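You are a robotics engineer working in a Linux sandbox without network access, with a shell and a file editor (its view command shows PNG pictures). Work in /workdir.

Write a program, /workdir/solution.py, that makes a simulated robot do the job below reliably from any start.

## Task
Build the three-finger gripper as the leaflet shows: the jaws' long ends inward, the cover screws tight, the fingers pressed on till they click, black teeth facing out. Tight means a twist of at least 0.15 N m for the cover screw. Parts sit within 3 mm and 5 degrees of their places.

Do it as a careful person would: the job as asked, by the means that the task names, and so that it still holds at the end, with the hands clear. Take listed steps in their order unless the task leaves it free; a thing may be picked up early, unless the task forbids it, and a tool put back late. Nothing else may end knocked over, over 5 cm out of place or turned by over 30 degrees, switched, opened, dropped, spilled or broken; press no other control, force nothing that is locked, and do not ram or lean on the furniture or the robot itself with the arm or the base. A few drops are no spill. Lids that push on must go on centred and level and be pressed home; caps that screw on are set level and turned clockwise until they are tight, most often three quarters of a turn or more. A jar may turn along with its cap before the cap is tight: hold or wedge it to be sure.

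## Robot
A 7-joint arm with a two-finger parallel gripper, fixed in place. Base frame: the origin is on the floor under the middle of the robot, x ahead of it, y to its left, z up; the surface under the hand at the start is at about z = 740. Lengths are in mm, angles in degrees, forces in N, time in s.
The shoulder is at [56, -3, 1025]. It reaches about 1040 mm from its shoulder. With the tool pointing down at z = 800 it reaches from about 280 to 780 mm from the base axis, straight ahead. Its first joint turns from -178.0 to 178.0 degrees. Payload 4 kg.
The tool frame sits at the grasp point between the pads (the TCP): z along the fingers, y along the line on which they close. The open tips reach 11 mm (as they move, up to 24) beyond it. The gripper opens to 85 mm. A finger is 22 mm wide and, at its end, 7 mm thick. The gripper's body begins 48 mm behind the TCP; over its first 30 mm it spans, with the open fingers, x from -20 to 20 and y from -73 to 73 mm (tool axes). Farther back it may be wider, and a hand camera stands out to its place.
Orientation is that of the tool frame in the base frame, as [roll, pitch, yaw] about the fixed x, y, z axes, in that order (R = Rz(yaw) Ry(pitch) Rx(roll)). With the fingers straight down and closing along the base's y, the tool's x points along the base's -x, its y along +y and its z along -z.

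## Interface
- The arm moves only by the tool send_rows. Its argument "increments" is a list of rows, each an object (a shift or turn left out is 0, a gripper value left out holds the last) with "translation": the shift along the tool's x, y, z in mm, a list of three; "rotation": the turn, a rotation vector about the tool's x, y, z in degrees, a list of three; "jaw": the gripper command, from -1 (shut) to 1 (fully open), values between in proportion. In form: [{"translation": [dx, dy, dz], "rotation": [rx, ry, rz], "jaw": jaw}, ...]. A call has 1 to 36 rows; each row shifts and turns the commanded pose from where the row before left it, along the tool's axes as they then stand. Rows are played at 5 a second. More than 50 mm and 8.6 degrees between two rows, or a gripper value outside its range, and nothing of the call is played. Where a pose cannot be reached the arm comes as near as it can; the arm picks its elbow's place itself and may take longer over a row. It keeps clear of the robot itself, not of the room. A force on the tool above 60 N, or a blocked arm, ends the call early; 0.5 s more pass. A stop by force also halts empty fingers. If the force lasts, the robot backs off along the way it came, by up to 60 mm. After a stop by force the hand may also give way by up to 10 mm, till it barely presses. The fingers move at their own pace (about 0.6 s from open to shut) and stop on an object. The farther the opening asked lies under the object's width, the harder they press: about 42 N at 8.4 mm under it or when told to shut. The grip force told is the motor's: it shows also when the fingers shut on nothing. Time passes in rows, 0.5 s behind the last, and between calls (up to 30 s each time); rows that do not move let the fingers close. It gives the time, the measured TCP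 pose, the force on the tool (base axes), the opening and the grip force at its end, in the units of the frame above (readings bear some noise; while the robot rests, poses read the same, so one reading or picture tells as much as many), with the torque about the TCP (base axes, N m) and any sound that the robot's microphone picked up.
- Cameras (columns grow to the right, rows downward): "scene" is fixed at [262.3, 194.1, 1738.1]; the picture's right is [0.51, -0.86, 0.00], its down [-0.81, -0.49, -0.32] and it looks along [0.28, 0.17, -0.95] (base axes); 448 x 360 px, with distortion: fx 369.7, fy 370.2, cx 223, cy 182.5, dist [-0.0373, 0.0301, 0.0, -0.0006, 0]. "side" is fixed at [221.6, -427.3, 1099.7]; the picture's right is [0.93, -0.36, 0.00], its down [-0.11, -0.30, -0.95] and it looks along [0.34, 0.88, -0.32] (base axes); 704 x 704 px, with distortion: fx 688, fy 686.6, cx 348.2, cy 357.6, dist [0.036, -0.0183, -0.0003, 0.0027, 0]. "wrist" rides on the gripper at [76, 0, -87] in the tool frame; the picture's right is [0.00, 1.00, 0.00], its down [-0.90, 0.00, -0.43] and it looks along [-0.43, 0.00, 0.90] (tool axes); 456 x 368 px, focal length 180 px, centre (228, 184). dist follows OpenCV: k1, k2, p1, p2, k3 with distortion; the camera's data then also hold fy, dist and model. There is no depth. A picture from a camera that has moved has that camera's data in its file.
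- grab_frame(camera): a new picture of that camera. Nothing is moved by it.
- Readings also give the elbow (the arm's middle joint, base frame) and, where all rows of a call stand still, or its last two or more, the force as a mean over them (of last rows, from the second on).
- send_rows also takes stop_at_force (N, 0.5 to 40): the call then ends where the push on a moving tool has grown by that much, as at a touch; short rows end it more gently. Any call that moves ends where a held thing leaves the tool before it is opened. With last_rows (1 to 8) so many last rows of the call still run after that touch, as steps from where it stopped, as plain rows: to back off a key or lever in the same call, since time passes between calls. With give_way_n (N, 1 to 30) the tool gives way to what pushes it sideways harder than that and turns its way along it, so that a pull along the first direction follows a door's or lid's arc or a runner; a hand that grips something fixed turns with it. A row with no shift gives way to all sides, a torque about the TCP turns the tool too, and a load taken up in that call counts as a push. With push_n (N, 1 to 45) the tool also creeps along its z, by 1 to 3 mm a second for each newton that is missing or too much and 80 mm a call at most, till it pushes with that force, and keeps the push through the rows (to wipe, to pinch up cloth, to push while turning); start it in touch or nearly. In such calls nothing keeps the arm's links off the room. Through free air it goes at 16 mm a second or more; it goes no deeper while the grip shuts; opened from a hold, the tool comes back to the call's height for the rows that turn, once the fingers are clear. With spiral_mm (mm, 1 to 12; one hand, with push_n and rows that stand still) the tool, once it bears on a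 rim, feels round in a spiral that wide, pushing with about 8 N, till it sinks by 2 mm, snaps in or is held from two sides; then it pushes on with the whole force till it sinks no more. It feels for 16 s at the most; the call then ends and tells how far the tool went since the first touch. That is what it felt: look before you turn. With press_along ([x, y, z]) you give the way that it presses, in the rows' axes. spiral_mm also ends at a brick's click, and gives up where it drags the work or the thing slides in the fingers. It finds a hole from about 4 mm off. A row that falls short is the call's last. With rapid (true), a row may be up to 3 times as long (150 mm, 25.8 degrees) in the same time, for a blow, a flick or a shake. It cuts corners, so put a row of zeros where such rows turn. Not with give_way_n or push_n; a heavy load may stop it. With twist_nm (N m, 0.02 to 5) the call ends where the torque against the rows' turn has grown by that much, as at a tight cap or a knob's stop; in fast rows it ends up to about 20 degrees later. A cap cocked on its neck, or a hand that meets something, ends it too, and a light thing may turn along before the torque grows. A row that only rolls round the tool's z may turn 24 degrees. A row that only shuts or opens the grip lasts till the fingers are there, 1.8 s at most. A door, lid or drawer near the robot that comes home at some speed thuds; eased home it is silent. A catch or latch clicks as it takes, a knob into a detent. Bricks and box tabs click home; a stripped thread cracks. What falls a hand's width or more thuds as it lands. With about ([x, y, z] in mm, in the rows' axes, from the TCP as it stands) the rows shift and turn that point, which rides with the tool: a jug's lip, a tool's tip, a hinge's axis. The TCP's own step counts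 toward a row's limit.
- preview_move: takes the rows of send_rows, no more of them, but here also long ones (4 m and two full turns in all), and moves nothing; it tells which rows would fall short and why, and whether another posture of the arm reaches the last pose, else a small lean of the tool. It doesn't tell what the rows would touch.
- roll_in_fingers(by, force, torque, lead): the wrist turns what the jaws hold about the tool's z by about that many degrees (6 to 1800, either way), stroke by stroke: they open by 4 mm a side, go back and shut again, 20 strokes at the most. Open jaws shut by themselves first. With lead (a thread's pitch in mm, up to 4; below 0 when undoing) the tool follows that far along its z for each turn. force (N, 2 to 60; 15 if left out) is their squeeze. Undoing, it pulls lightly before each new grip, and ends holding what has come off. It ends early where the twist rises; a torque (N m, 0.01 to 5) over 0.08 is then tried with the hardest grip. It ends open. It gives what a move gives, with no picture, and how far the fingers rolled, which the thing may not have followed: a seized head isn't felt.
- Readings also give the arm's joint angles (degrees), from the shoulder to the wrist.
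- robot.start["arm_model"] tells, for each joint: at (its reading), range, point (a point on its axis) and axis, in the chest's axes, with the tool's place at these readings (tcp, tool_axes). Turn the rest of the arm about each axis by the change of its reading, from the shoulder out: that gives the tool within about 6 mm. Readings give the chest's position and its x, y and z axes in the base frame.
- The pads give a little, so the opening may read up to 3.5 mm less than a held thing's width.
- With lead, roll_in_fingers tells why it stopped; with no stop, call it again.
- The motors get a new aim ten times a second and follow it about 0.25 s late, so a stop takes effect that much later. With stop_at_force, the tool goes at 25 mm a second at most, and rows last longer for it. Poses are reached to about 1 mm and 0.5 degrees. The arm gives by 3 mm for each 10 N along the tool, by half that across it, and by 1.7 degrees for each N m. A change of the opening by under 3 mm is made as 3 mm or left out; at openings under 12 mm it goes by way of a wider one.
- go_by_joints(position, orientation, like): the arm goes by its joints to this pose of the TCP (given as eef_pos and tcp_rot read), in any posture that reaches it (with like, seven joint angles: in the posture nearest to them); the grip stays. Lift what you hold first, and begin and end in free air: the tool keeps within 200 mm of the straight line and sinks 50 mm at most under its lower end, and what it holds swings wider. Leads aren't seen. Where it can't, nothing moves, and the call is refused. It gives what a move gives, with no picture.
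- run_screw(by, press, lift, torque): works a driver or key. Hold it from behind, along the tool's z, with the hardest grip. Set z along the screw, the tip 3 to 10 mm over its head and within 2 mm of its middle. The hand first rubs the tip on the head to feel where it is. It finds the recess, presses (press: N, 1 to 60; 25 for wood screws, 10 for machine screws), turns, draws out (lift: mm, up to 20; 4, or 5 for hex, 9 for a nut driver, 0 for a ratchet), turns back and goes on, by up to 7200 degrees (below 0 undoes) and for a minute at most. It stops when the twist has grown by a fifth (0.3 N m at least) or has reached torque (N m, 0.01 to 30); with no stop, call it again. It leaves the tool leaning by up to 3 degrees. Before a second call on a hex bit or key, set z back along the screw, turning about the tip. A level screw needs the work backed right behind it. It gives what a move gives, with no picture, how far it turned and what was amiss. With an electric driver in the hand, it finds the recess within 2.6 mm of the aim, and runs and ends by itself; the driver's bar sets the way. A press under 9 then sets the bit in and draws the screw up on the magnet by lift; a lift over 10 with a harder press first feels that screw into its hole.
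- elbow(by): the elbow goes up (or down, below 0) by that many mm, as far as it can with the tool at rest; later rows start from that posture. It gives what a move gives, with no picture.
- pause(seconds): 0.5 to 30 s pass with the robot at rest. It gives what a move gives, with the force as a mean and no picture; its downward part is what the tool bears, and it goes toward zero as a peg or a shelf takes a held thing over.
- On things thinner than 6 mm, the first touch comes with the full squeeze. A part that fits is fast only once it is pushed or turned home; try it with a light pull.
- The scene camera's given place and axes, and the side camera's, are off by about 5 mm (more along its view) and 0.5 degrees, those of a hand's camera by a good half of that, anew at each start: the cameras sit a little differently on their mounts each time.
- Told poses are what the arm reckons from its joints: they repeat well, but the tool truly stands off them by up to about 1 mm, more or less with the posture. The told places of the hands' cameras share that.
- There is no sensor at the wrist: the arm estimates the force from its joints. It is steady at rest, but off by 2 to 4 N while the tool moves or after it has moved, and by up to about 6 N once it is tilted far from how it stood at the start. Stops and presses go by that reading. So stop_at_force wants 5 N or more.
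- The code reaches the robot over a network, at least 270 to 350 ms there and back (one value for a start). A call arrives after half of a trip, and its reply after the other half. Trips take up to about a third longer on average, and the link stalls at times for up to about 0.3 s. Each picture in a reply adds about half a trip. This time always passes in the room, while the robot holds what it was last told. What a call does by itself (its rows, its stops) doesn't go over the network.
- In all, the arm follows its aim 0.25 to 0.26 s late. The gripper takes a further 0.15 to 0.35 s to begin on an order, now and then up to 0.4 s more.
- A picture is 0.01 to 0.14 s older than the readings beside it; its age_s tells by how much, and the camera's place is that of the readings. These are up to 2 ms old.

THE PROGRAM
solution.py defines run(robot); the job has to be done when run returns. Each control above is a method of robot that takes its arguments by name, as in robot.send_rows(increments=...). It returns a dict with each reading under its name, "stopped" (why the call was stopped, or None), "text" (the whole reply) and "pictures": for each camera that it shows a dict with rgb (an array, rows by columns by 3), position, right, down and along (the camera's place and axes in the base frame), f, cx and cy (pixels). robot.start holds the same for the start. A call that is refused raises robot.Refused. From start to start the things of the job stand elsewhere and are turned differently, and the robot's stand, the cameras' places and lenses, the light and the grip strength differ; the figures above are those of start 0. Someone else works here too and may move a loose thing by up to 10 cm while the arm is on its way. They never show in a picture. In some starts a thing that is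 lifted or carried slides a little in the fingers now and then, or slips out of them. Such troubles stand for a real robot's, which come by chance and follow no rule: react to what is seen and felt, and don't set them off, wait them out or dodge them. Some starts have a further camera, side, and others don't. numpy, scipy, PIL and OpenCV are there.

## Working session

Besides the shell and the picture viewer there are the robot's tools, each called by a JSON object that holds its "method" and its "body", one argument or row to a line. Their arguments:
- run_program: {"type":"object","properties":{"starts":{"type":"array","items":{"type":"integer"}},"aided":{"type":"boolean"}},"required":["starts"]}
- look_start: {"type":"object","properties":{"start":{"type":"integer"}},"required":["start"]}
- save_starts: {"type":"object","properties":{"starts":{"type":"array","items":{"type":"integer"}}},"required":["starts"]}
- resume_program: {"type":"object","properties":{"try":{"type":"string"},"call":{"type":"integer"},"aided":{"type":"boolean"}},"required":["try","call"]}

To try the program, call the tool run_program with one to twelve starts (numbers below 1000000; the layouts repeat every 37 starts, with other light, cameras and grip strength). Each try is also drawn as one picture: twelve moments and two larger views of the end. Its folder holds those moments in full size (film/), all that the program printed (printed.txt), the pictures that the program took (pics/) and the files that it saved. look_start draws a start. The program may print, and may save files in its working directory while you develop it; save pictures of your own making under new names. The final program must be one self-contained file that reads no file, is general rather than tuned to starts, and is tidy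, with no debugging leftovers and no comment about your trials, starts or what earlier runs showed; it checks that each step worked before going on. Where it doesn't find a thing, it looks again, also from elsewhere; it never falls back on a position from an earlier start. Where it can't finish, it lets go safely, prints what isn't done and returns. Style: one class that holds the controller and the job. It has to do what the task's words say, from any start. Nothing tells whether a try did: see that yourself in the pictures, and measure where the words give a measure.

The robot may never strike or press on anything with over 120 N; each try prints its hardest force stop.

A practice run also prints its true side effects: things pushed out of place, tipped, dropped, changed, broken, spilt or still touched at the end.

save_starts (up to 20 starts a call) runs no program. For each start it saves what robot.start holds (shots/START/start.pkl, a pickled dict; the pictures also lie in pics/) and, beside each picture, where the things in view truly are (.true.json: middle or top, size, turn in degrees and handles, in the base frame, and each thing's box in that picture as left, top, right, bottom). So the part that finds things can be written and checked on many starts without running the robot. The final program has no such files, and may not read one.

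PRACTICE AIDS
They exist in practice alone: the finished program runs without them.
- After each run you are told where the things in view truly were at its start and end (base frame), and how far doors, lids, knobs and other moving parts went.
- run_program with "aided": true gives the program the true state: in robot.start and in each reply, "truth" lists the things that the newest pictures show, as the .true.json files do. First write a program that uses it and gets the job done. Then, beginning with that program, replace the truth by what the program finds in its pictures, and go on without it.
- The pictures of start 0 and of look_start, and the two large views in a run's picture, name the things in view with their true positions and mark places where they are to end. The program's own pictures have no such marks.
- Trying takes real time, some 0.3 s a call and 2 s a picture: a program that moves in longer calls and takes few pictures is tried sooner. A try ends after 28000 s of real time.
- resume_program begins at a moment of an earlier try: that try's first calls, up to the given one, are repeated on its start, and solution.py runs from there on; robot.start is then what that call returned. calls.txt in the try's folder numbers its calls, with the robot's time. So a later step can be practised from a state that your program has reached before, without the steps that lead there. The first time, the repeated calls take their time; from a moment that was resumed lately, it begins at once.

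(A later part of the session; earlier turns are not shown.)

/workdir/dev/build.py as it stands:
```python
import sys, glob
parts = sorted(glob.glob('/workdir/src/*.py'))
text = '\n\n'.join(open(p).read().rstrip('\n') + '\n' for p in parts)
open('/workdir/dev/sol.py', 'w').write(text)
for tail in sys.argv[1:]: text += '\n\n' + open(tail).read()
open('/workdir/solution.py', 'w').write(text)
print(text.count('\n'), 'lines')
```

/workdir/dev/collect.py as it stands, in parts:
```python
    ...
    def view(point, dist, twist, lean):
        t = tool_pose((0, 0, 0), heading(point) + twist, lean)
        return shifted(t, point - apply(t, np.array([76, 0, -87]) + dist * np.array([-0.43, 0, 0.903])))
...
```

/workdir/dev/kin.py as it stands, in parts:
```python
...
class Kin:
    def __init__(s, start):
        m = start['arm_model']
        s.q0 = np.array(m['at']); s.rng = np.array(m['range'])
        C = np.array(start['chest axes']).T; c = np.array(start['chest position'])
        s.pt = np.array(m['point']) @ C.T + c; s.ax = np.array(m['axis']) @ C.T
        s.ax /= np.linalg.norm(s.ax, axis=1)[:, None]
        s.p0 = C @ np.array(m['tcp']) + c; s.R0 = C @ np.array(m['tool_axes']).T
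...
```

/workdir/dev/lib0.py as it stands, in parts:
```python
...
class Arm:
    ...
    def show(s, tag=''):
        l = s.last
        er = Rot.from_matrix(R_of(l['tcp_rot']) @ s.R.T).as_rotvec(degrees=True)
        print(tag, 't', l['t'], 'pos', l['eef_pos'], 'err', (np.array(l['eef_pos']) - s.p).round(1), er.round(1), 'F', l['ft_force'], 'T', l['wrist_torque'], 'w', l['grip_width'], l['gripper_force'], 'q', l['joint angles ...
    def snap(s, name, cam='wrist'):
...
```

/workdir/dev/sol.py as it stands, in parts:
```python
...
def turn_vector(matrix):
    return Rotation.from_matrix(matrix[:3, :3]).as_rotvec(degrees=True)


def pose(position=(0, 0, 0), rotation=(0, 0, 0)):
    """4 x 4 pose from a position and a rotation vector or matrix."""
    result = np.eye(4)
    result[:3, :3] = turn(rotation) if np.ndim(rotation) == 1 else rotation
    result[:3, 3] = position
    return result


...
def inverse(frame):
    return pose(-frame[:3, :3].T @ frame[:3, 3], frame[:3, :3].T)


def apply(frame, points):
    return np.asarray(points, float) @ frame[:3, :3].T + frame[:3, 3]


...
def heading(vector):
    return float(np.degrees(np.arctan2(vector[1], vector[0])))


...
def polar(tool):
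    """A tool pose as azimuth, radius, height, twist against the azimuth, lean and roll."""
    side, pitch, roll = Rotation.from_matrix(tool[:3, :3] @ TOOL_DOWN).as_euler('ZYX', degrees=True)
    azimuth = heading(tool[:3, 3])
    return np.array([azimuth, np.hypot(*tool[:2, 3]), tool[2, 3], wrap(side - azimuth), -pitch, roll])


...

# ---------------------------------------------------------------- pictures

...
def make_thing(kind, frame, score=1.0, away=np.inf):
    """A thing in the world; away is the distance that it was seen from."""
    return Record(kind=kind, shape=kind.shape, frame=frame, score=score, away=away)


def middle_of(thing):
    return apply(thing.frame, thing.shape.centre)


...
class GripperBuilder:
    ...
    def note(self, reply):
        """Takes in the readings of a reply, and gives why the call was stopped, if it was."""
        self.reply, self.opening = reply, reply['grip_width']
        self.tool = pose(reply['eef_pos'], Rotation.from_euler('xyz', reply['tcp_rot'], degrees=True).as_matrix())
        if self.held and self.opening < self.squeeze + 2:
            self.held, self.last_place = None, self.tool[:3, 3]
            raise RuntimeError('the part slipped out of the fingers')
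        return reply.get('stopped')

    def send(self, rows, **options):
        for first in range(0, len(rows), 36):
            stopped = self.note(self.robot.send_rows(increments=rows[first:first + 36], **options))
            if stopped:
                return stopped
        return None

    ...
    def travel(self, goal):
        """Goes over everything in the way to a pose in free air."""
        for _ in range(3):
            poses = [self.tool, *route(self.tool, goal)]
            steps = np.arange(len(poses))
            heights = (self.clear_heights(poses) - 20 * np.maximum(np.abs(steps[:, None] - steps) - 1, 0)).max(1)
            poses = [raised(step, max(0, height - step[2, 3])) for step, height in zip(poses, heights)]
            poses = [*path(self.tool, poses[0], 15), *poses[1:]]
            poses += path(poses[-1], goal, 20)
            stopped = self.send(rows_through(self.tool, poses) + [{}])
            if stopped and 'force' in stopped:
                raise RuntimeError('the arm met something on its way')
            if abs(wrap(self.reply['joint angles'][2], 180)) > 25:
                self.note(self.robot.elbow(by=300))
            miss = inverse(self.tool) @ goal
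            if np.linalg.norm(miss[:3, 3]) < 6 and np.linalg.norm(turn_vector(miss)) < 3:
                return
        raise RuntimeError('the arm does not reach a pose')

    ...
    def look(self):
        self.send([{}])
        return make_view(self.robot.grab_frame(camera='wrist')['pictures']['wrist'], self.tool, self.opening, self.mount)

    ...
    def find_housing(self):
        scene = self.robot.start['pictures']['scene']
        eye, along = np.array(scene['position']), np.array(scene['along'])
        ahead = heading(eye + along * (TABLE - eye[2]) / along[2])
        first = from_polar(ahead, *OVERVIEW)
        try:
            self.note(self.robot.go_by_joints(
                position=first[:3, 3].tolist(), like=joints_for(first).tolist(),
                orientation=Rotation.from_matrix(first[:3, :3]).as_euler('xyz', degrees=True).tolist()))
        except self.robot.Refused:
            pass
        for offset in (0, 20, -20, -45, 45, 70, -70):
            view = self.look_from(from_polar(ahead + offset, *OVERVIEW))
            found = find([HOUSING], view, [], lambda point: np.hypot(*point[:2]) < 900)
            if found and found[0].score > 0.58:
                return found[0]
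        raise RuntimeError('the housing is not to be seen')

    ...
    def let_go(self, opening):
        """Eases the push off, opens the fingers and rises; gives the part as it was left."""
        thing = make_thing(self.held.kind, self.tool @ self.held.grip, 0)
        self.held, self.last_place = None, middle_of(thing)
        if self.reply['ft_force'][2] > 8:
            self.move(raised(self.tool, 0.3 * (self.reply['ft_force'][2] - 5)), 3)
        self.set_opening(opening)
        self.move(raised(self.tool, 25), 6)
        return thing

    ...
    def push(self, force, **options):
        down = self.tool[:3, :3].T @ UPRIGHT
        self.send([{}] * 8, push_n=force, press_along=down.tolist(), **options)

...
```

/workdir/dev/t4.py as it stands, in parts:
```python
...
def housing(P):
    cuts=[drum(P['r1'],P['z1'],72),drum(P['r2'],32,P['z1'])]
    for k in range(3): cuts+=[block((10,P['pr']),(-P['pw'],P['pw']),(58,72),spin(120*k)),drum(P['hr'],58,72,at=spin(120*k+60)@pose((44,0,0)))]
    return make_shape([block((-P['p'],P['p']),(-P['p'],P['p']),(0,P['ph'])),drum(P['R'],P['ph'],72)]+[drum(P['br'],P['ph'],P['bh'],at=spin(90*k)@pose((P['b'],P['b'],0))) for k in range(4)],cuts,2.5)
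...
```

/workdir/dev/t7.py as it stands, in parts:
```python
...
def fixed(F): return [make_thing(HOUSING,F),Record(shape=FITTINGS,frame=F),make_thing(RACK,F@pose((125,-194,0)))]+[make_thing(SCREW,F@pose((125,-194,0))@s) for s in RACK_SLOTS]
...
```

```bash
cd /workdir && cat > dev/debug.py <<'EOF'
import pickle, time, traceback, builtins
np.set_printoptions(precision=1, suppress=True, linewidth=200)
_log = open('log.txt', 'w')
def log(*a): _log.write(' '.join(map(str, a)) + '\n'); _log.flush()
def print(*a): log('PRINT', *a); builtins.print(*a)
class Spy:
    def __init__(s, robot): s.r = robot; s.start = robot.start; s.Refused = robot.Refused; s.n = 0; s.truth = None; s.pic = None
    def __getattr__(s, name):
        def call(**kw):
            s.n += 1
            try: r = getattr(s.r, name)(**kw)
            except s.Refused as e: log('REFUSED', name, e); raise
            if r.get('truth'): s.truth = r['truth']
            if name == 'grab_frame': s.pic = r['pictures']['wrist']; return r
            t = pose(r['eef_pos'], Rotation.from_euler('xyz', r['tcp_rot'], degrees=True).as_matrix())
            rows = kw.get('increments', [])
            extra = {k: v for k, v in r.items() if k not in ('stopped', 'text', 't', 'eef_pos', 'tcp_rot', 'ft_force', 'wrist_torque', 'grip_width', 'gripper_force', 'joint angles', 'elbow', "joints allow a turn about the tool's z of", 'chest position', 'chest axes', 'pictures', 'truth')}
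            log(f"   #{s.n} t{r['t']:.0f} {name[:4]}{len(rows)}", {k: v for k, v in kw.items() if k not in ('increments', 'press_along', 'like', 'position', 'orientation')} or '', np.array(r['eef_pos']), polar(t)[3:], 'F', np.array(r['ft_force']), 'w', r['grip_width'], 'q', np.array(r['joint angles']).round()[[2, 3, 5, 6]], r.get('stopped') or '', extra or '')
            return r
        return call
def brief(x): return f"{x.kind.name}@{middle_of(x)} y{heading(x.frame[:3, 0]):.0f} tilt{np.degrees(np.arccos(np.clip(x.frame[2, 2], -1, 1))):.0f}"
class Debug(GripperBuilder):
    shots = 0
    def truly(s, kind, point):
        word = kind.name.split()[-1]; T = [t for t in (s.robot.truth or []) if t['name'].split()[-1] == word]
        if not T: return 'no truth'
        t = min(T, key=lambda t: np.linalg.norm(np.subtract(t['centre'], point))); return f"true {t['centre']} y{t['yaw']} tilt{t['tilt']} err{np.subtract(point, t['centre'])}"
    def look(s):
        v = super().look(); s.shots += 1; v.number = s.shots
        pack = lambda L: [(x.kind.name, x.frame) for x in L if hasattr(x, 'kind')]
        pickle.dump(dict(pic=s.robot.pic, tool=s.tool, w=s.opening, mount=s.mount, truth=s.robot.truth, fixed=pack(s.fixed), loose=pack(s.loose), racked=pack(s.racked), seated=pack(s.seated), held=s.held and (s.held.kind.name, s.held.grip), call=s.robot.n), open(f'v{s.shots:03d}.pkl', 'wb'))
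        log('  look', s.shots); return v
    def observe(s, view, reach=340):
        t = time.process_time(); shown = super().observe(view, reach)
        log(f'  observe {view.number} {time.process_time() - t:.1f}s', [f'{x.kind.name[:4]} {x.score:.2f}' for x in shown], 'loose', len(s.loose)); return shown
    def refit(s, thing, view, spread):
        f = super().refit(thing, view, spread); log('  refit', thing.kind.name, f.values, f'sup {f.support:.2f} len {f.length:.0f}'); return f
    def fit_grip(s, view, *a):
        old = s.held.grip; r = super().fit_grip(view, *a); x = make_thing(s.held.kind, s.tool @ s.held.grip); p = s.held.hold.point
        log(f'  grip sup {r:.2f} shift', apply(s.held.grip, p) - apply(old, p), 'turn', turn_vector(s.held.grip @ inverse(old)), brief(x), s.truly(x.kind, middle_of(x))); return r
    def survey(s):
        super().survey(); log('SURVEY housing', s.housing.frame[:3, 3], heading(s.housing.frame[:3, 0]), 'mount', s.mount[:3, 3], turn_vector(s.mount), 'rack', (inverse(s.housing.frame) @ s.fixed[2].frame)[:3, 3])
        for x in s.loose: log('   ', brief(x), f'{x.score:.2f} {x.away:.0f}')
        pickle.dump(vars(s.bench), open('bench.dat', 'wb'))
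    def pick(s, p):
        log(f'PICK {brief(p.thing)} score {p.thing.score:.2f} final {p.final} price {p.price:.1f} w{p.hold.width}/{p.opening}/{p.release} pick', polar(p.pick), 'place', polar(p.goal @ inverse(p.grip)), s.truly(p.thing.kind, middle_of(p.thing))); return super().pick(p)
    def insert(s, p): log('INSERT', s.held.kind.name, p.goal[:3, 3], 'tool', (p.goal @ inverse(s.held.grip))[:3, 3]); return super().insert(p)
    def set_down(s, *a): log('SET DOWN'); return super().set_down(*a)
    def search(s, k): log('SEARCH', k.name); return super().search(k)
    def recover(s): log('RECOVER'); return super().recover()
    def feel(s, x, *a): h = super().feel(x, *a); log('FEEL', x.kind.name, round(h, 1)); return h
    def tighten(s, x):
        log('TIGHTEN')
        if SKIP: return s.tight.append(x)
        return super().tighten(x)
def run(robot):
    g = Debug(Spy(robot))
    try: g.run()
    except Exception: log(traceback.format_exc()); builtins.print(traceback.format_exc()[-500:])
    log('CPU', time.process_time())
EOF
echo "SKIP = True" > dev/skip.py; echo "SKIP = False" > dev/full.py; python3 dev/build.py dev/skip.py dev/debug.py
```

```text
1375 lines
```

{"method": "run_program", "body": {
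  "starts": [0,4,10,19],
  "aided": true
}}

```text
start 0: the program ran to its end; ended at 311 s after 161 calls; force stops 0; side effects: none; picture: runs/016_start0/film.png
truly, at the start (base frame, mm): gripper piston middle [459.0, 316.0, 772.0], turned -107.0 degrees; bronze gland ring middle [456.0, 454.0, 744.0], turned -145.0 degrees; wedge cone middle [480.0, 681.0, 747.0], turned -31.0 degrees; gripper cover middle [616.0, 577.0, 750.0], turned -2.0 degrees; base jaw middle [462.0, 225.0, 757.0], turned -91.0 degrees; base jaw middle [359.0, 38.0, 757.0], turned -33.0 degrees; base jaw middle [624.0, 113.0, 757.0], turned -92.0 degrees; gripper finger middle [684.0, 424.0, 750.0], turned -157.0 degrees; cover screw middle [700.0, 142.0, 773.0], turned -90.0 degrees; gripper finger middle [584.0, 205.0, 750.0], turned -93.0 degrees; cover screw middle [700.0, 106.0, 773.0], turned -90.0 degrees; gripper finger middle [678.0, 268.0, 750.0], turned -143.0 degrees; cover screw middle [700.0, 70.0, 773.0], turned -90.0 degrees; yellow t-handle hex key middle [700.0, 8.0, 800.0], turned 180.0 degrees
truly, at the end (base frame, mm): gripper piston middle [575.0, 300.0, 804.0], turned -107.0 degrees; bronze gland ring middle [575.0, 300.0, 794.0], turned -158.0 degrees; wedge cone middle [575.0, 300.0, 804.0], turned -32.0 degrees; gripper cover middle [616.0, 577.0, 750.0], turned -2.0 degrees; base jaw middle [427.0, 157.0, 757.0], turned -95.0 degrees; base jaw middle [359.0, 38.0, 757.0], turned -33.0 degrees; base jaw middle [624.0, 113.0, 757.0], turned -92.0 degrees; gripper finger middle [684.0, 424.0, 750.0], turned -157.0 degrees; cover screw middle [700.0, 142.0, 773.0], turned -90.0 degrees; gripper finger middle [584.0, 205.0, 750.0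], turned -93.0 degrees; cover screw middle [700.0, 106.0, 773.0], turned -90.0 degrees; gripper finger middle [678.0, 268.0, 750.0], turned -143.0 degrees; cover screw middle [700.0, 70.0, 773.0], turned -90.0 degrees; yellow t-handle hex key middle [700.0, 8.0, 800.0], turned 180.0 degrees
Setback: the part slipped out of the fingers.
Setback: the fingers did not close on the jaw.
1122, in approach
    shown, tries = self.observe(self.look()), tries + 1
                   ~~~~~~~~~~~~^^^^^^^^^^^^^
  File "solution.py", line 1349, in observe
    t = time.process_time(); shown = super().observe(view, reach)
                                     ~~~~~~~~~~~~~~~^^^^^^^^^^^^^
  File "solution.py", line 985, in observe
    self.loose.remove(thing)
    ~~~~~~~~~~~~~~~~~^^^^^^^
ValueError: The truth value of an array with more than one element is ambiguous. Use a.any() or a.all()

start 4: the program ran to its end; ended at 919 s after 452 calls; force stops 0; side effects: none; picture: runs/016_start4/film.png
truly, at the start (base frame, mm): gripper piston middle [621.0, 401.0, 772.0], turned 166.0 degrees; bronze gland ring middle [442.0, 238.0, 744.0], turned 125.0 degrees; wedge cone middle [397.0, 348.0, 747.0], turned 79.0 degrees; gripper cover middle [624.0, 248.0, 750.0], turned 109.0 degrees; base jaw middle [444.0, -91.0, 757.0], turned 157.0 degrees; base jaw middle [452.0, -196.0, 757.0], turned 124.0 degrees; base jaw middle [597.0, -381.0, 757.0], turned -144.0 degrees; gripper finger middle [612.0, -196.0, 750.0], turned -169.0 degrees; cover screw middle [700.0, -158.0, 773.0], turned -90.0 degrees; gripper finger middle [746.0, 103.0, 750.0], turned -26.0 degrees; cover screw middle [700.0, -194.0, 773.0], turned -90.0 degrees; gripper finger middle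 [441.0, -307.0, 750.0], turned 169.0 degrees; cover screw middle [700.0, -230.0, 773.0], turned -90.0 degrees; yellow t-handle hex key middle [700.0, -292.0, 800.0], turned -180.0 degrees
truly, at the end (base frame, mm): gripper piston middle [575.0, 0.0, 804.0], turned 135.0 degrees; bronze gland ring middle [575.0, 0.0, 794.0], turned 97.0 degrees; wedge cone middle [575.0, -1.0, 804.0], turned 42.0 degrees; gripper cover middle [576.0, 0.0, 822.0], turned 30.0 degrees; base jaw middle [558.0, 30.0, 815.0], turned 120.0 degrees; base jaw middle [558.0, -31.0, 815.0], turned -120.0 degrees; base jaw middle [611.0, 0.0, 815.0], turned 0.0 degrees; gripper finger middle [554.0, -36.0, 846.0], turned -120.0 degrees; cover screw middle [531.0, 0.0, 822.0], turned -41.0 degrees; gripper finger middle [554.0, 35.0, 846.0], turned 120.0 degrees; cover screw middle [597.0, 38.0, 822.0], turned -77.0 degrees; gripper finger middle [617.0, 0.0, 846.0], turned 0.0 degrees; cover screw middle [597.0, -38.0, 822.0], turned -47.0 degrees; gripper leaflet middle [901.0, 20.0, 873.0], turned -87.0 degrees; yellow t-handle hex key middle [700.0, -292.0, 800.0], turned -180.0 degrees
Setback: the fingers did not close on the gland ring.
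Setback: the screw has shifted in the fingers.
The gripper is built.

start 10: the program ran to its end; ended at 816 s after 405 calls; force stops 0; side effects: none; picture: runs/016_start10/film.png
truly, at the start (base frame, mm): gripper piston middle [337.0, 410.0, 772.0], turned -152.0 degrees; bronze gland ring middle [398.0, 319.0, 744.0], turned -144.0 degrees; wedge cone middle [617.0, 474.0, 747.0], turned 156.0 degrees; gripper cover middle [606.0, 365.0, 750.0], turned 100.0 degrees; base jaw middle [695.0, 250.0, 757.0], turned -119.0 degrees; base jaw middle [640.0, 100.0, 757.0], turned -121.0 degrees; base jaw middle [637.0, -47.0, 757.0], turned 36.0 degrees; gripper finger middle [587.0, 92.0, 750.0], turned -2.0 degrees; cover screw middle [700.0, 42.0, 773.0], turned -90.0 degrees; gripper finger middle [440.0, 174.0, 750.0], turned -157.0 degrees; cover screw middle [700.0, 6.0, 773.0], turned -90.0 degrees; gripper finger middle [464.0, -109.0, 750.0], turned -63.0 degrees; cover screw middle [700.0, -30.0, 773.0], turned -90.0 degrees
truly, at the end (base frame, mm): gripper piston middle [575.0, 200.0, 804.0], turned -167.0 degrees; bronze gland ring middle [575.0, 200.0, 794.0], turned -170.0 degrees; wedge cone middle [575.0, 200.0, 804.0], turned -163.0 degrees; gripper cover middle [574.0, 199.0, 822.0], turned 150.0 degrees; base jaw middle [557.0, 231.0, 815.0], turned 120.0 degrees; base jaw middle [557.0, 169.0, 815.0], turned -120.0 degrees; base jaw middle [611.0, 200.0, 815.0], turned 0.0 degrees; gripper finger middle [617.0, 200.0, 846.0], turned 0.0 degrees; cover screw middle [597.0, 238.0, 822.0], turned -120.0 degrees; gripper finger middle [440.0, 174.0, 750.0], turned -157.0 degrees; cover screw middle [531.0,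 200.0, 822.0], turned -60.0 degrees; gripper finger middle [464.0, -109.0, 750.0], turned -63.0 degrees; cover screw middle [597.0, 162.0, 822.0], turned -119.0 degrees
Setback: the part slipped out of the fingers.
Setback: the cover does not go home.
Setback: the cover does not go home.
Setback: the part slipped out of the fingers.
Setback: the part slipped out of the fingers.
1122, in approach
    shown, tries = self.observe(self.look()), tries + 1
                   ~~~~~~~~~~~~^^^^^^^^^^^^^
  File "solution.py", line 1349, in observe
    t = time.process_time(); shown = super().observe(view, reach)
                                     ~~~~~~~~~~~~~~~^^^^^^^^^^^^^
  File "solution.py", line 985, in observe
    self.loose.remove(thing)
    ~~~~~~~~~~~~~~~~~^^^^^^^
ValueError: The truth value of an array with more than one element is ambiguous. Use a.any() or a.all()

start 19: the program ran to its end; ended at 1129 s after 592 calls; force stops 0; side effects: none; picture: runs/016_start19/film.png
truly, at the start (base frame, mm): gripper piston middle [703.0, 404.0, 772.0], turned -5.0 degrees; bronze gland ring middle [412.0, 212.0, 744.0], turned -79.0 degrees; wedge cone middle [408.0, 495.0, 747.0], turned -42.0 degrees; gripper cover middle [652.0, 561.0, 750.0], turned 140.0 degrees; base jaw middle [736.0, 168.0, 757.0], turned 37.0 degrees; base jaw middle [437.0, 150.0, 757.0], turned 164.0 degrees; base jaw middle [473.0, 1.0, 757.0], turned 61.0 degrees; gripper finger middle [577.0, 103.0, 750.0], turned 99.0 degrees; cover screw middle [700.0, 42.0, 773.0], turned -90.0 degrees; gripper finger middle [541.0, -118.0, 750.0], turned 139.0 degrees; cover screw middle [700.0, 6.0, 773.0], turned -90.0 degrees; gripper finger middle [381.0, -92.0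, 750.0], turned -22.0 degrees; cover screw middle [700.0, -30.0, 773.0], turned -90.0 degrees; yellow t-handle hex key middle [700.0, -92.0, 800.0], turned -180.0 degrees
truly, at the end (base frame, mm): gripper piston middle [575.0, 200.0, 804.0], turned -22.0 degrees; bronze gland ring middle [575.0, 200.0, 794.0], turned -97.0 degrees; wedge cone middle [575.0, 199.0, 804.0], turned -67.0 degrees; gripper cover middle [652.0, 561.0, 750.0], turned 140.0 degrees; base jaw middle [557.0, 231.0, 815.0], turned 120.0 degrees; base jaw middle [557.0, 169.0, 815.0], turned -120.0 degrees; base jaw middle [611.0, 200.0, 815.0], turned 0.0 degrees; gripper finger middle [577.0, 103.0, 750.0], turned 99.0 degrees; cover screw middle [700.0, 42.0, 773.0], turned -90.0 degrees; gripper finger middle [541.0, -118.0, 750.0], turned 139.0 degrees; cover screw middle [700.0, 6.0, 773.0], turned -90.0 degrees; gripper finger middle [381.0, -92.0, 750.0], turned -22.0 degrees; cover screw middle [700.0, -30.0, 773.0], turned -90.0 degrees
Setback: the part slipped out of the fingers.
Setback: the part slipped out of the fingers.
Setback: the part slipped out of the fingers.
Setback: no cover is to be seen.
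Setback: no cover is to be seen.
Setback: no cover is to be seen.
Setback: no cover is to be seen.
Setback: no cover is to be seen.
Setback: no cover is to be seen.
Setback: no cover is to be seen.
Setback: no cover is to be seen.
Gave up: no cover is to be seen.
Not done: 1 cover not fitted, 3 screw not fitted, 3 finger not fitted, 3 screw not tight.
```

```bash
cd /workdir && grep -v '^   #' runs/016_start4/log.txt | grep -v '^  look' | cut -c1-210 | head -150
```

```text
  refit screw [-0.3 -0.8 -0.   0. ] sup 0.58 len 119
  refit screw [0. 0. 0. 0.] sup 0.00 len 0
  refit screw [0. 0. 0. 0.] sup 0.00 len 0
  observe 2 0.8s ['jaw 0.83', 'scre 1.00'] loose 1
  refit screw [-0.5  0.5 -0.   0. ] sup 0.40 len 61
  refit screw [-0.2  0.6 -0.  -0. ] sup 0.44 len 64
  refit screw [-0.3  0.6 -0.  -0. ] sup 0.39 len 64
  observe 3 1.8s ['fing 0.82', 'fing 0.81', 'jaw 0.73', 'jaw 0.58', 'scre 1.00'] loose 5
  refit screw [ 0.4  1.1 -0.   0. ] sup 0.58 len 82
  refit screw [ 0.2  0.2 -0.   0. ] sup 0.50 len 75
  refit screw [ 0.6  0.4 -0.  -0. ] sup 0.43 len 56
  observe 4 1.8s ['fing 0.81', 'scre 1.00', 'scre 1.00', 'scre 1.00'] loose 5
  refit screw [-0.2 -0.4  0.  -0. ] sup 0.48 len 66
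  refit screw [-0.9 -0.6  0.  -0. ] sup 0.49 len 24
  refit screw [0. 0. 0. 0.] sup 0.00 len 0
  observe 5 0.9s ['glan 0.77', 'scre 1.00'] loose 6
  refit screw [-0.1 -0.3 -0.   0. ] sup 0.36 len 43
  refit screw [-0.4 -0.2 -0.  -0. ] sup 0.39 len 43
  refit screw [-0.1 -0.2 -0.   0. ] sup 0.33 len 44
  observe 6 1.0s ['fing 0.81', 'jaw 0.65'] loose 7
  refit screw [ 0.2  0.1  0.  -0. ] sup 0.34 len 42
  refit screw [ 0.2 -0.   0.  -0. ] sup 0.38 len 43
  refit screw [ 0.2  0.1  0.  -0. ] sup 0.38 len 43
  observe 7 2.5s ['jaw 0.88', 'jaw 0.80', 'fing 0.80', 'jaw 0.50'] loose 8
  refit screw [-0.2  0.2 -0.  -0. ] sup 0.31 len 43
  refit screw [-0.4  0.3 -0.  -0. ] sup 0.44 len 43
  refit screw [-0.3  0.3 -0.  -0. ] sup 0.36 len 43
  observe 8 2.3s ['glan 0.87', 'fing 0.81', 'fing 0.79', 'cove 0.78', 'pist 0.69', 'cone 0.64', 'scre 1.00'] loose 11
  refit screw [ 0.   0.3 -0.  -0. ] sup 0.32 len 42
  refit screw [ 0.2 -0.2  0.  -0. ] sup 0.25 len 22
  refit screw [0. 0. 0. 0.] sup 0.00 len 0
  observe 9 1.7s ['glan 0.82', 'cove 0.81', 'fing 0.81', 'pist 0.80', 'fing 0.80', 'cone 0.74'] loose 11
  observe 10 1.0s ['pist 0.78', 'cone 0.70'] loose 11
SURVEY housing [575.    0.6 740. ] 0.09443135219965952 mount [ 2.2 -2.1  0.2] [ 0.  -0.1 -0. ] rack [ 125.1 -193.7    0.2]
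    jaw@[444.  -90.6 757. ] y158 tilt0 0.83 259
    finger@[ 441.  -305.4  750.5] y169 tilt93 0.81 424
    jaw@[ 452.2 -195.9  757. ] y123 tilt0 0.88 425
    jaw@[ 596.4 -380.7  757. ] y-145 tilt0 0.80 443
    jaw@[ 169.5 -259.2  748.9] y-90 tilt90 0.50 638
    gland ring@[440.2 237.7 744. ] y0 tilt0 0.82 423
    cover@[622.9 247.9 750. ] y89 tilt0 0.81 427
    finger@[745.6 103.3 750.5] y-27 tilt93 0.81 479
    finger@[ 611.5 -196.   750.5] y-168 tilt93 0.80 625
    piston@[619.7 401.5 772.5] y0 tilt0 0.78 487
    cone@[396.7 347.6 747. ] y0 tilt0 0.70 427
  observe 11 0.6s ['pist 0.83', 'cove 0.82'] loose 11
PICK piston@[620.9 401.6 772.5] y-0 tilt0 score 0.83 final True price 1.5 w14/26/26 pick [ 32.9 739.4 806.8  -2.9  -0.    0. ] place [  0.1 575.  838.8   0.   -0.    0. ] true [621.0, 401.0, 772.0] y166.0 tilt0
  grip sup 0.62 shift [ 0.6 -0.   0. ] turn [-0.  -0.9 -0. ] piston@[621.2 401.7 772.7] y-150 tilt1 true [621.0, 401.0, 773.0] y166.0 tilt0 err[ 0.2  0.7 -0.3]
INSERT piston [575.    0.6 772. ] tool [574.1   0.5 838.7]
  grip sup 0.55 shift [ 0.1  0.1 -0. ] turn [-0.  0. -0.] piston@[576.1   0.5 858.2] y-180 tilt0 true [575.0, 0.0, 858.0] y136.0 tilt1 err[1.1 0.5 0.2]
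  refit housing [ 0.4  0.1  0.  -0. ] sup 0.64 len 1034
  observe 14 0.4s ['glan 0.81', 'cone 0.71'] loose 10
PICK gland ring@[442.2 238.1 744. ] y0 tilt0 score 0.81 final True price 1.9 w55/67/67 pick [ 28.3 502.3 764.4   1.7  -0.    0. ] place [  0.1 575.  834.3   0.   -0.    0. ] true [442.0, 238.0, 744.0] y125.0 ti
PRINT Setback: the fingers did not close on the gland ring.
RECOVER
  observe 15 0.4s ['glan 0.81', 'cone 0.71'] loose 10
PICK gland ring@[444.4 236.9 744. ] y0 tilt0 score 0.81 final True price 1.9 w55/67/67 pick [ 28.1 503.6 764.4   1.9  -0.    0. ] place [  0.1 575.  834.3   0.   -0.    0. ] true [444.0, 236.0, 744.0] y125.0 ti
  grip sup 0.53 shift [-1.2  0.3 -0.1] turn [-0.  -0.1 -0. ] gland ring@[443.7 236.4 743. ] y-150 tilt0 true [444.0, 236.0, 744.0] y125.0 tilt0 err[-0.3  0.4 -1. ]
INSERT gland ring [575.    0.5 810. ] tool [576.1   0.9 835. ]
  grip sup 0.67 shift [ 0.1 -0.2 -0.7] turn [0.  0.1 0. ] gland ring@[576.1   0.8 856.9] y-180 tilt0 true [577.0, 1.0, 857.0] y96.0 tilt1 err[-0.9 -0.2 -0.1]
  refit housing [-0.  -0.1  0.  -0. ] sup 0.71 len 876
FEEL gland ring 0.3
  observe 18 0.3s ['cone 0.73'] loose 9
PICK cone@[397.  348.5 747. ] y-0 tilt0 score 0.73 final True price 1.5 w38/50/50 pick [ 41.3 528.3 767.    3.7  -0.    0. ] place [  0.1 575.  837.    0.   -0.    0. ] true [397.0, 348.0, 747.0] y79.0 tilt0 er
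  grip sup 0.43 shift [-0.2 -0.3  0. ] turn [ 0.  -0.1  0. ] cone@[396.6 348.8 747.2] y-135 tilt0 true [397.0, 348.0, 747.0] y79.0 tilt0 err[-0.4  0.8  0.2]
INSERT cone [575.    0.5 810. ] tool [574.5   0.2 836.3]
  grip sup 0.50 shift [-0.   0.3 -0.1] turn [ 0.  -1.4  0. ] cone@[576.3   0.6 858.3] y-180 tilt2 true [576.0, 0.0, 858.0] y35.0 tilt0 err[0.3 0.6 0.3]
  refit housing [ 0.3  0.1  0.  -0. ] sup 0.69 len 923
FEEL cone -0.3
  refit screw [0. 0. 0. 0.] sup 0.00 len 0
  refit screw [0. 0. 0. 0.] sup 0.00 len 0
  refit screw [0. 0. 0. 0.] sup 0.00 len 0
  observe 21 0.4s ['jaw 0.89', 'jaw 0.74'] loose 8
PICK jaw@[444.2 -90.4 757. ] y158 tilt0 score 0.89 final True price 0.2 w12/24/24 pick [-11.3 446.8 781.8 -11.1  -0.   -0. ] place [  3.8 555.2 839.9 -63.7  -0.1  -0. ] true [444.0, -91.0, 757.0] y157.0 tilt0 e
  grip sup 0.41 shift [ 0.6  0.2 -0. ] turn [-0.   0.1  0. ] jaw@[444.7 -90.5 757.3] y158 tilt0 true [444.0, -90.0, 757.0] y158.0 tilt0 err[ 0.7 -0.5  0.3]
INSERT jaw [553.9  36.9 798. ] tool [554.   37.2 839.8]
  grip sup 0.64 shift [-0.1 -0.  -0.6] turn [ 0.   0.2 -0.1] jaw@[556.3  30.3 869.4] y120 tilt0 true [556.0, 31.0, 869.0] y120.0 tilt1 err[ 0.3 -0.7  0.4]
  refit housing [ 0.1 -0.1 -0.   0. ] sup 0.70 len 971
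  refit screw [0. 0. 0. 0.] sup 0.00 len 0
  refit screw [0. 0. 0. 0.] sup 0.00 len 0
  refit screw [0. 0. 0. 0.] sup 0.00 len 0
  observe 24 0.9s ['jaw 0.90', 'fing 0.79', 'fing 0.74'] loose 7
PICK jaw@[ 452.7 -195.9  757. ] y124 tilt0 score 0.90 final True price 0.2 w12/24/24 pick [-23.  487.7 781.8 -33.1  -0.    0. ] place [ -3.7 555.3 839.8  63.8   0.    0. ] true [452.0, -196.0, 757.0] y124.0 til
  grip sup 0.64 shift [-0.   0.3  0. ] turn [-0.   0.1  0.1] jaw@[ 452.3 -196.2  757.3] y124 tilt0 true [452.0, -196.0, 757.0] y124.0 tilt0 err[ 0.3 -0.2  0.3]
INSERT jaw [554.1 -35.9 798. ] tool [553.8 -35.7 839.3]
  grip sup 0.70 shift [-0.1 -0.3  0.2] turn [ 0.  -0.3 -0.1] jaw@[555.6 -29.6 868.5] y-120 tilt0 true [555.0, -30.0, 868.0] y-120.0 tilt0 err[0.6 0.4 0.5]
  refit housing [-0.2 -0.1 -0.  -0.1] sup 0.68 len 917
  refit screw [0.  0.1 0.  0. ] sup 0.03 len 6
  refit screw [ 0.5 -0.5 -0.  -0. ] sup 0.44 len 71
  refit screw [-0.2 -0.  -0.   0. ] sup 0.55 len 79
  observe 27 0.3s ['jaw 0.82', 'scre 1.00', 'scre 1.00'] loose 6
PICK jaw@[ 596.9 -381.   757. ] y-143 tilt0 score 0.82 final True price 1.3 w16/28/28 pick [-33.1 705.9 781.8 -20.   -0.    0. ] place [  0.1 617.  839.8  90.    0.    0. ] true [597.0, -381.0, 757.0] y-144.0 t
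  grip sup 0.66 shift [-0.5  0.7  0. ] turn [ 0.  0. -0.] jaw@[ 596.2 -381.   757.3] y-143 tilt0 true [596.0, -381.0, 757.0] y-142.0 tilt0 err[ 0.2 -0.   0.3]
INSERT jaw [617.    0.6 798. ] tool [616.3   1.2 839.9]
  grip sup 0.63 shift [ 0.1 -0.2  0.2] turn [ 0.  -1.3 -0. ] jaw@[609.1   0.7 867.8] y0 tilt1 true [609.0, 1.0, 868.0] y1.0 tilt0 err[ 0.1 -0.3 -0.2]
  refit housing [-0.2  0.3  0.  -0.2] sup 0.69 len 967
  observe 30 0.3s ['cove 0.80'] loose 4
PICK cover@[623.9 247.8 750. ] y79 tilt0 score 0.80 final True price 1.0 w30/42/42 pick [ 21.7 667.3 773.2  -2.6  -0.    0. ] place [  0.4 573.  845.2 -60.3  -0.1  -0. ] true [624.0, 248.0, 750.0] y109.0 tilt0 
  grip sup 0.72 shift [-0.  -0.2 -0. ] turn [-0.1  0.3  0.3] cover@[624.1 247.7 750.2] y-161 tilt0 true [624.0, 247.0, 750.0] y109.0 tilt0 err[0.1 0.7 0.2]
INSERT cover [575.    0.5 812. ] tool [572.7   4.  845.1]
  grip sup 0.68 shift [ 0.4  0.6 -0. ] turn [-0.1 -0.4  0. ] cover@[573.9   0.4 858.5] y120 tilt0 true [574.0, 1.0, 859.0] y30.0 tilt0 err[-0.1 -0.6 -0.5]
  refit housing [ 0.1 -0.3 -0.   0. ] sup 0.58 len 549
  refit screw [-0.2 -0.5 -0.   0. ] sup 0.59 len 82
  refit screw [ 0.3 -1.5 -0.   0. ] sup 0.52 len 88
  refit screw [-0.4 -1.5 -0.   0. ] sup 0.68 len 97
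  observe 33 0.2s ['fing 0.81', 'scre 1.00', 'scre 1.00', 'scre 1.00'] loose 3
PICK screw@[ 700.1 -157.5  773. ] y0 tilt0 score 1.00 final True price 1.1 w13/25/25 pick [-12.7 717.7 801.8 -32.3  -0.   -0. ] place [  0.  531.  850.9   0.   -0.    0. ] true [700.0, -158.0, 773.0] y-90.0 til
  grip sup 0.39 shift [ 0.1 -0.3  0. ] turn [ 0.  -0.1  0. ] screw@[ 700.2 -157.6  773. ] y135 tilt0 true [700.0, -158.0, 773.0] y-90.0 tilt1 err[ 0.2  0.4 -0. ]
INSERT screw [531.    0.5 811. ] tool [531.    0.1 851.2]
  grip sup 0.38 shift [0.  0.1 0.1] turn [-0.   0.3  0. ] screw@[531.3   0.3 843.5] y180 tilt0 true [531.0, 0.0, 844.0] y-44.0 tilt1 err[ 0.3  0.3 -0.5]
  refit housing [ 0.3 -0.1 -0.  -0.1] sup 0.77 len 387
  refit screw [-0.   0.3 -0.   0. ] sup 0.49 len 80
  refit screw [ 0.4  0.3 -0.  -0. ] sup 0.56 len 85
  observe 36 0.4s ['scre 1.00', 'scre 1.00'] loose 3
PICK screw@[ 700.6 -193.7  773. ] y0 tilt0 score 1.00 final True price 1.1 w13/25/25 pick [-15.5 726.9 801.8   0.5  -0.   -0. ] place [  3.7 598.2 850.9  -3.6  -0.    0. ] true [700.0, -194.0, 773.0] y-90.0 til
  grip sup 0.32 shift [-0.4 -0.3 -0. ] turn [-0.  0.  0.] screw@[ 700.2 -193.4  772.8] y165 tilt0 true [700.0, -194.0, 773.0] y-90.0 tilt0 err[ 0.2  0.6 -0.2]
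INSERT screw [597.   38.7 811. ] tool [597.5  38.4 851.2]
  grip sup 0.31 shift [-0.1  0.2 -0.3] turn [ 0.   0.1 -0. ] screw@[597.1  37.9 844.4] y180 tilt0 true [597.0, 38.0, 844.0] y-75.0 tilt0 err[ 0.1 -0.1  0.4]
  refit housing [-0.1 -0.3 -0.   0. ] sup 0.59 len 652
  refit screw [ 0.1 -0.7 -0.   0. ] sup 0.54 len 66
  observe 39 0.3s ['scre 1.00'] loose 3
PICK screw@[ 700.9 -230.5  773. ] y0 tilt0 score 1.00 final True price 1.5 w13/25/25 pick [-18.2 737.8 801.8 -41.8  -0.    0. ] place [ -3.6 598.3 850.8 -11.3  -0.    0. ] true [700.0, -230.0, 773.0] y-90.0 til
  grip sup 0.45 shift [-1.2  0.4 -0. ] turn [0. 0. 0.] screw@[ 700.1 -229.9  773.1] y120 tilt0 true [700.0, -230.0, 773.0] y-90.0 tilt0 err[0.1 0.1 0.1]
INSERT screw [597.1 -37.5 810.9] tool [598.4 -37.5 851.6]
  grip sup 0.28 shift [0. 0. 0.] turn [0. 0. 0.] screw@[595.9 -38.6 844.5] y165 tilt0 true [596.0, -39.0, 844.0] y-44.0 tilt1 err[-0.1  0.4  0.5]
PRINT Setback: the screw has shifted in the fingers.
RECOVER
  observe 42 0.1s ['scre 0.59'] loose 4
PICK screw@[503.2 224.  751. ] y0 tilt0 score 0.59 final True price 0.5 w13/25/25 pick [ 24.  550.8 777.9  -9.   -0.    0. ] place [ -3.6 598.3 848.8 -11.3  -0.    0. ] true [503.0, 224.0, 751.0] y-17.0 tilt0 e
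  grip sup 0.35 shift [-0.1 -0.   0. ] turn [ 0. -0. -0.] screw@[503.2 224.1 751.1] y-165 tilt0 true [503.0, 224.0, 751.0] y-17.0 tilt0 err[0.2 0.1 0.1]
INSERT screw [597.1 -37.5 810.9] tool [597.1 -37.6 849.4]
  grip sup 0.36 shift [-0.2  0.1 -0.7] turn [0.  0.2 0. ] screw@[596.7 -37.4 849.9] y165 tilt0 true [596.0, -38.0, 849.0] y-47.0 tilt1 err[0.7 0.6 0.9]
  refit housing [ 0.3 -0.   0.  -0. ] sup 0.57 len 800
TIGHTEN
TIGHTEN
TIGHTEN
  observe 45 0.3s ['fing 0.70'] loose 3
PICK finger@[746.2 102.9 750.5] y-26 tilt93 score 0.70 final False price 12.4 w28/40/40 pick [  8.1 755.3 767.8  55.6  43.1  -0. ] place [ 22.6 585.6 767.9 -52.6 -40.    0. ] true [746.0, 103.0, 750.0] y-26.0 t
  grip sup 0.59 shift [0.4 0.5 0.1] turn [ 0.   0.2 -0.1] finger@[746.2 103.4 750.7] y-26 tilt93 true [746.0, 103.0, 751.0] y-26.0 tilt93 err[ 0.2  0.4 -0.3]
SET DOWN
  grip sup 0.51 shift [ 0.1 -0.3  0.3] turn [ 0.   1.5 -0.1] finger@[525.  233.9 813.4] y-120 tilt12 true [526.0, 234.0, 813.0] y-120.0 tilt10 err[-1.  -0.1  0.4]
  observe 48 0.2s ['fing 0.81'] loose 3
PICK finger@[529.4 231.9 768. ] y-120 tilt0 score 0.81 final True price 0.2 w22/34/34 pick [ 23.8 579.6 768.7  35.9  -0.   -0. ] place [  3.6 556.1 846.7 -63.5  -0.1  -0. ] true [530.0, 232.0, 768.0] y-120.0 ti
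  grip sup 0.54 shift [-0.1  0.  -0.1] turn [ 0.1 -0.7 -0.1] finger@[529.5 232.  768.3] y-120 tilt1 true [530.0, 232.0, 768.0] y-120.0 tilt0 err[-0.5 -0.   0.3]
INSERT finger [554.   36.9 818. ] tool [554.9  35.2 845.8]
  grip sup 0.61 shift [ 0.2  0.4 -0.2] turn [ 0.1 -0.6  0. ] finger@[553.6  37.1 876.4] y120 tilt1 true [554.0, 37.0, 876.0] y120.0 tilt1 err[-0.4  0.1  0.4]
  refit housing [-0.  -0.4 -0.   0. ] sup 0.80 len 396
  observe 51 0.5s ['fing 0.82', 'fing 0.78'] loose 2
PICK finger@[ 611.5 -195.5  750.5] y-169 tilt93 score 0.78 final False price 13.4 w28/40/40 pick [-17.9 642.9 770.6 -60.9  33.1  -0. ] place [ -52.7  537.5  770.1 -127.3  -50.     0. ] true [612.0, -196.0, 750.
  grip sup 0.75 shift [-0.1  0.6 -0.1] turn [0.1 0.2 0.1] finger@[ 610.5 -195.6  750.6] y-169 tilt93 true [611.0, -196.0, 750.0] y-169.0 tilt93 err[-0.5  0.4  0.6]
```

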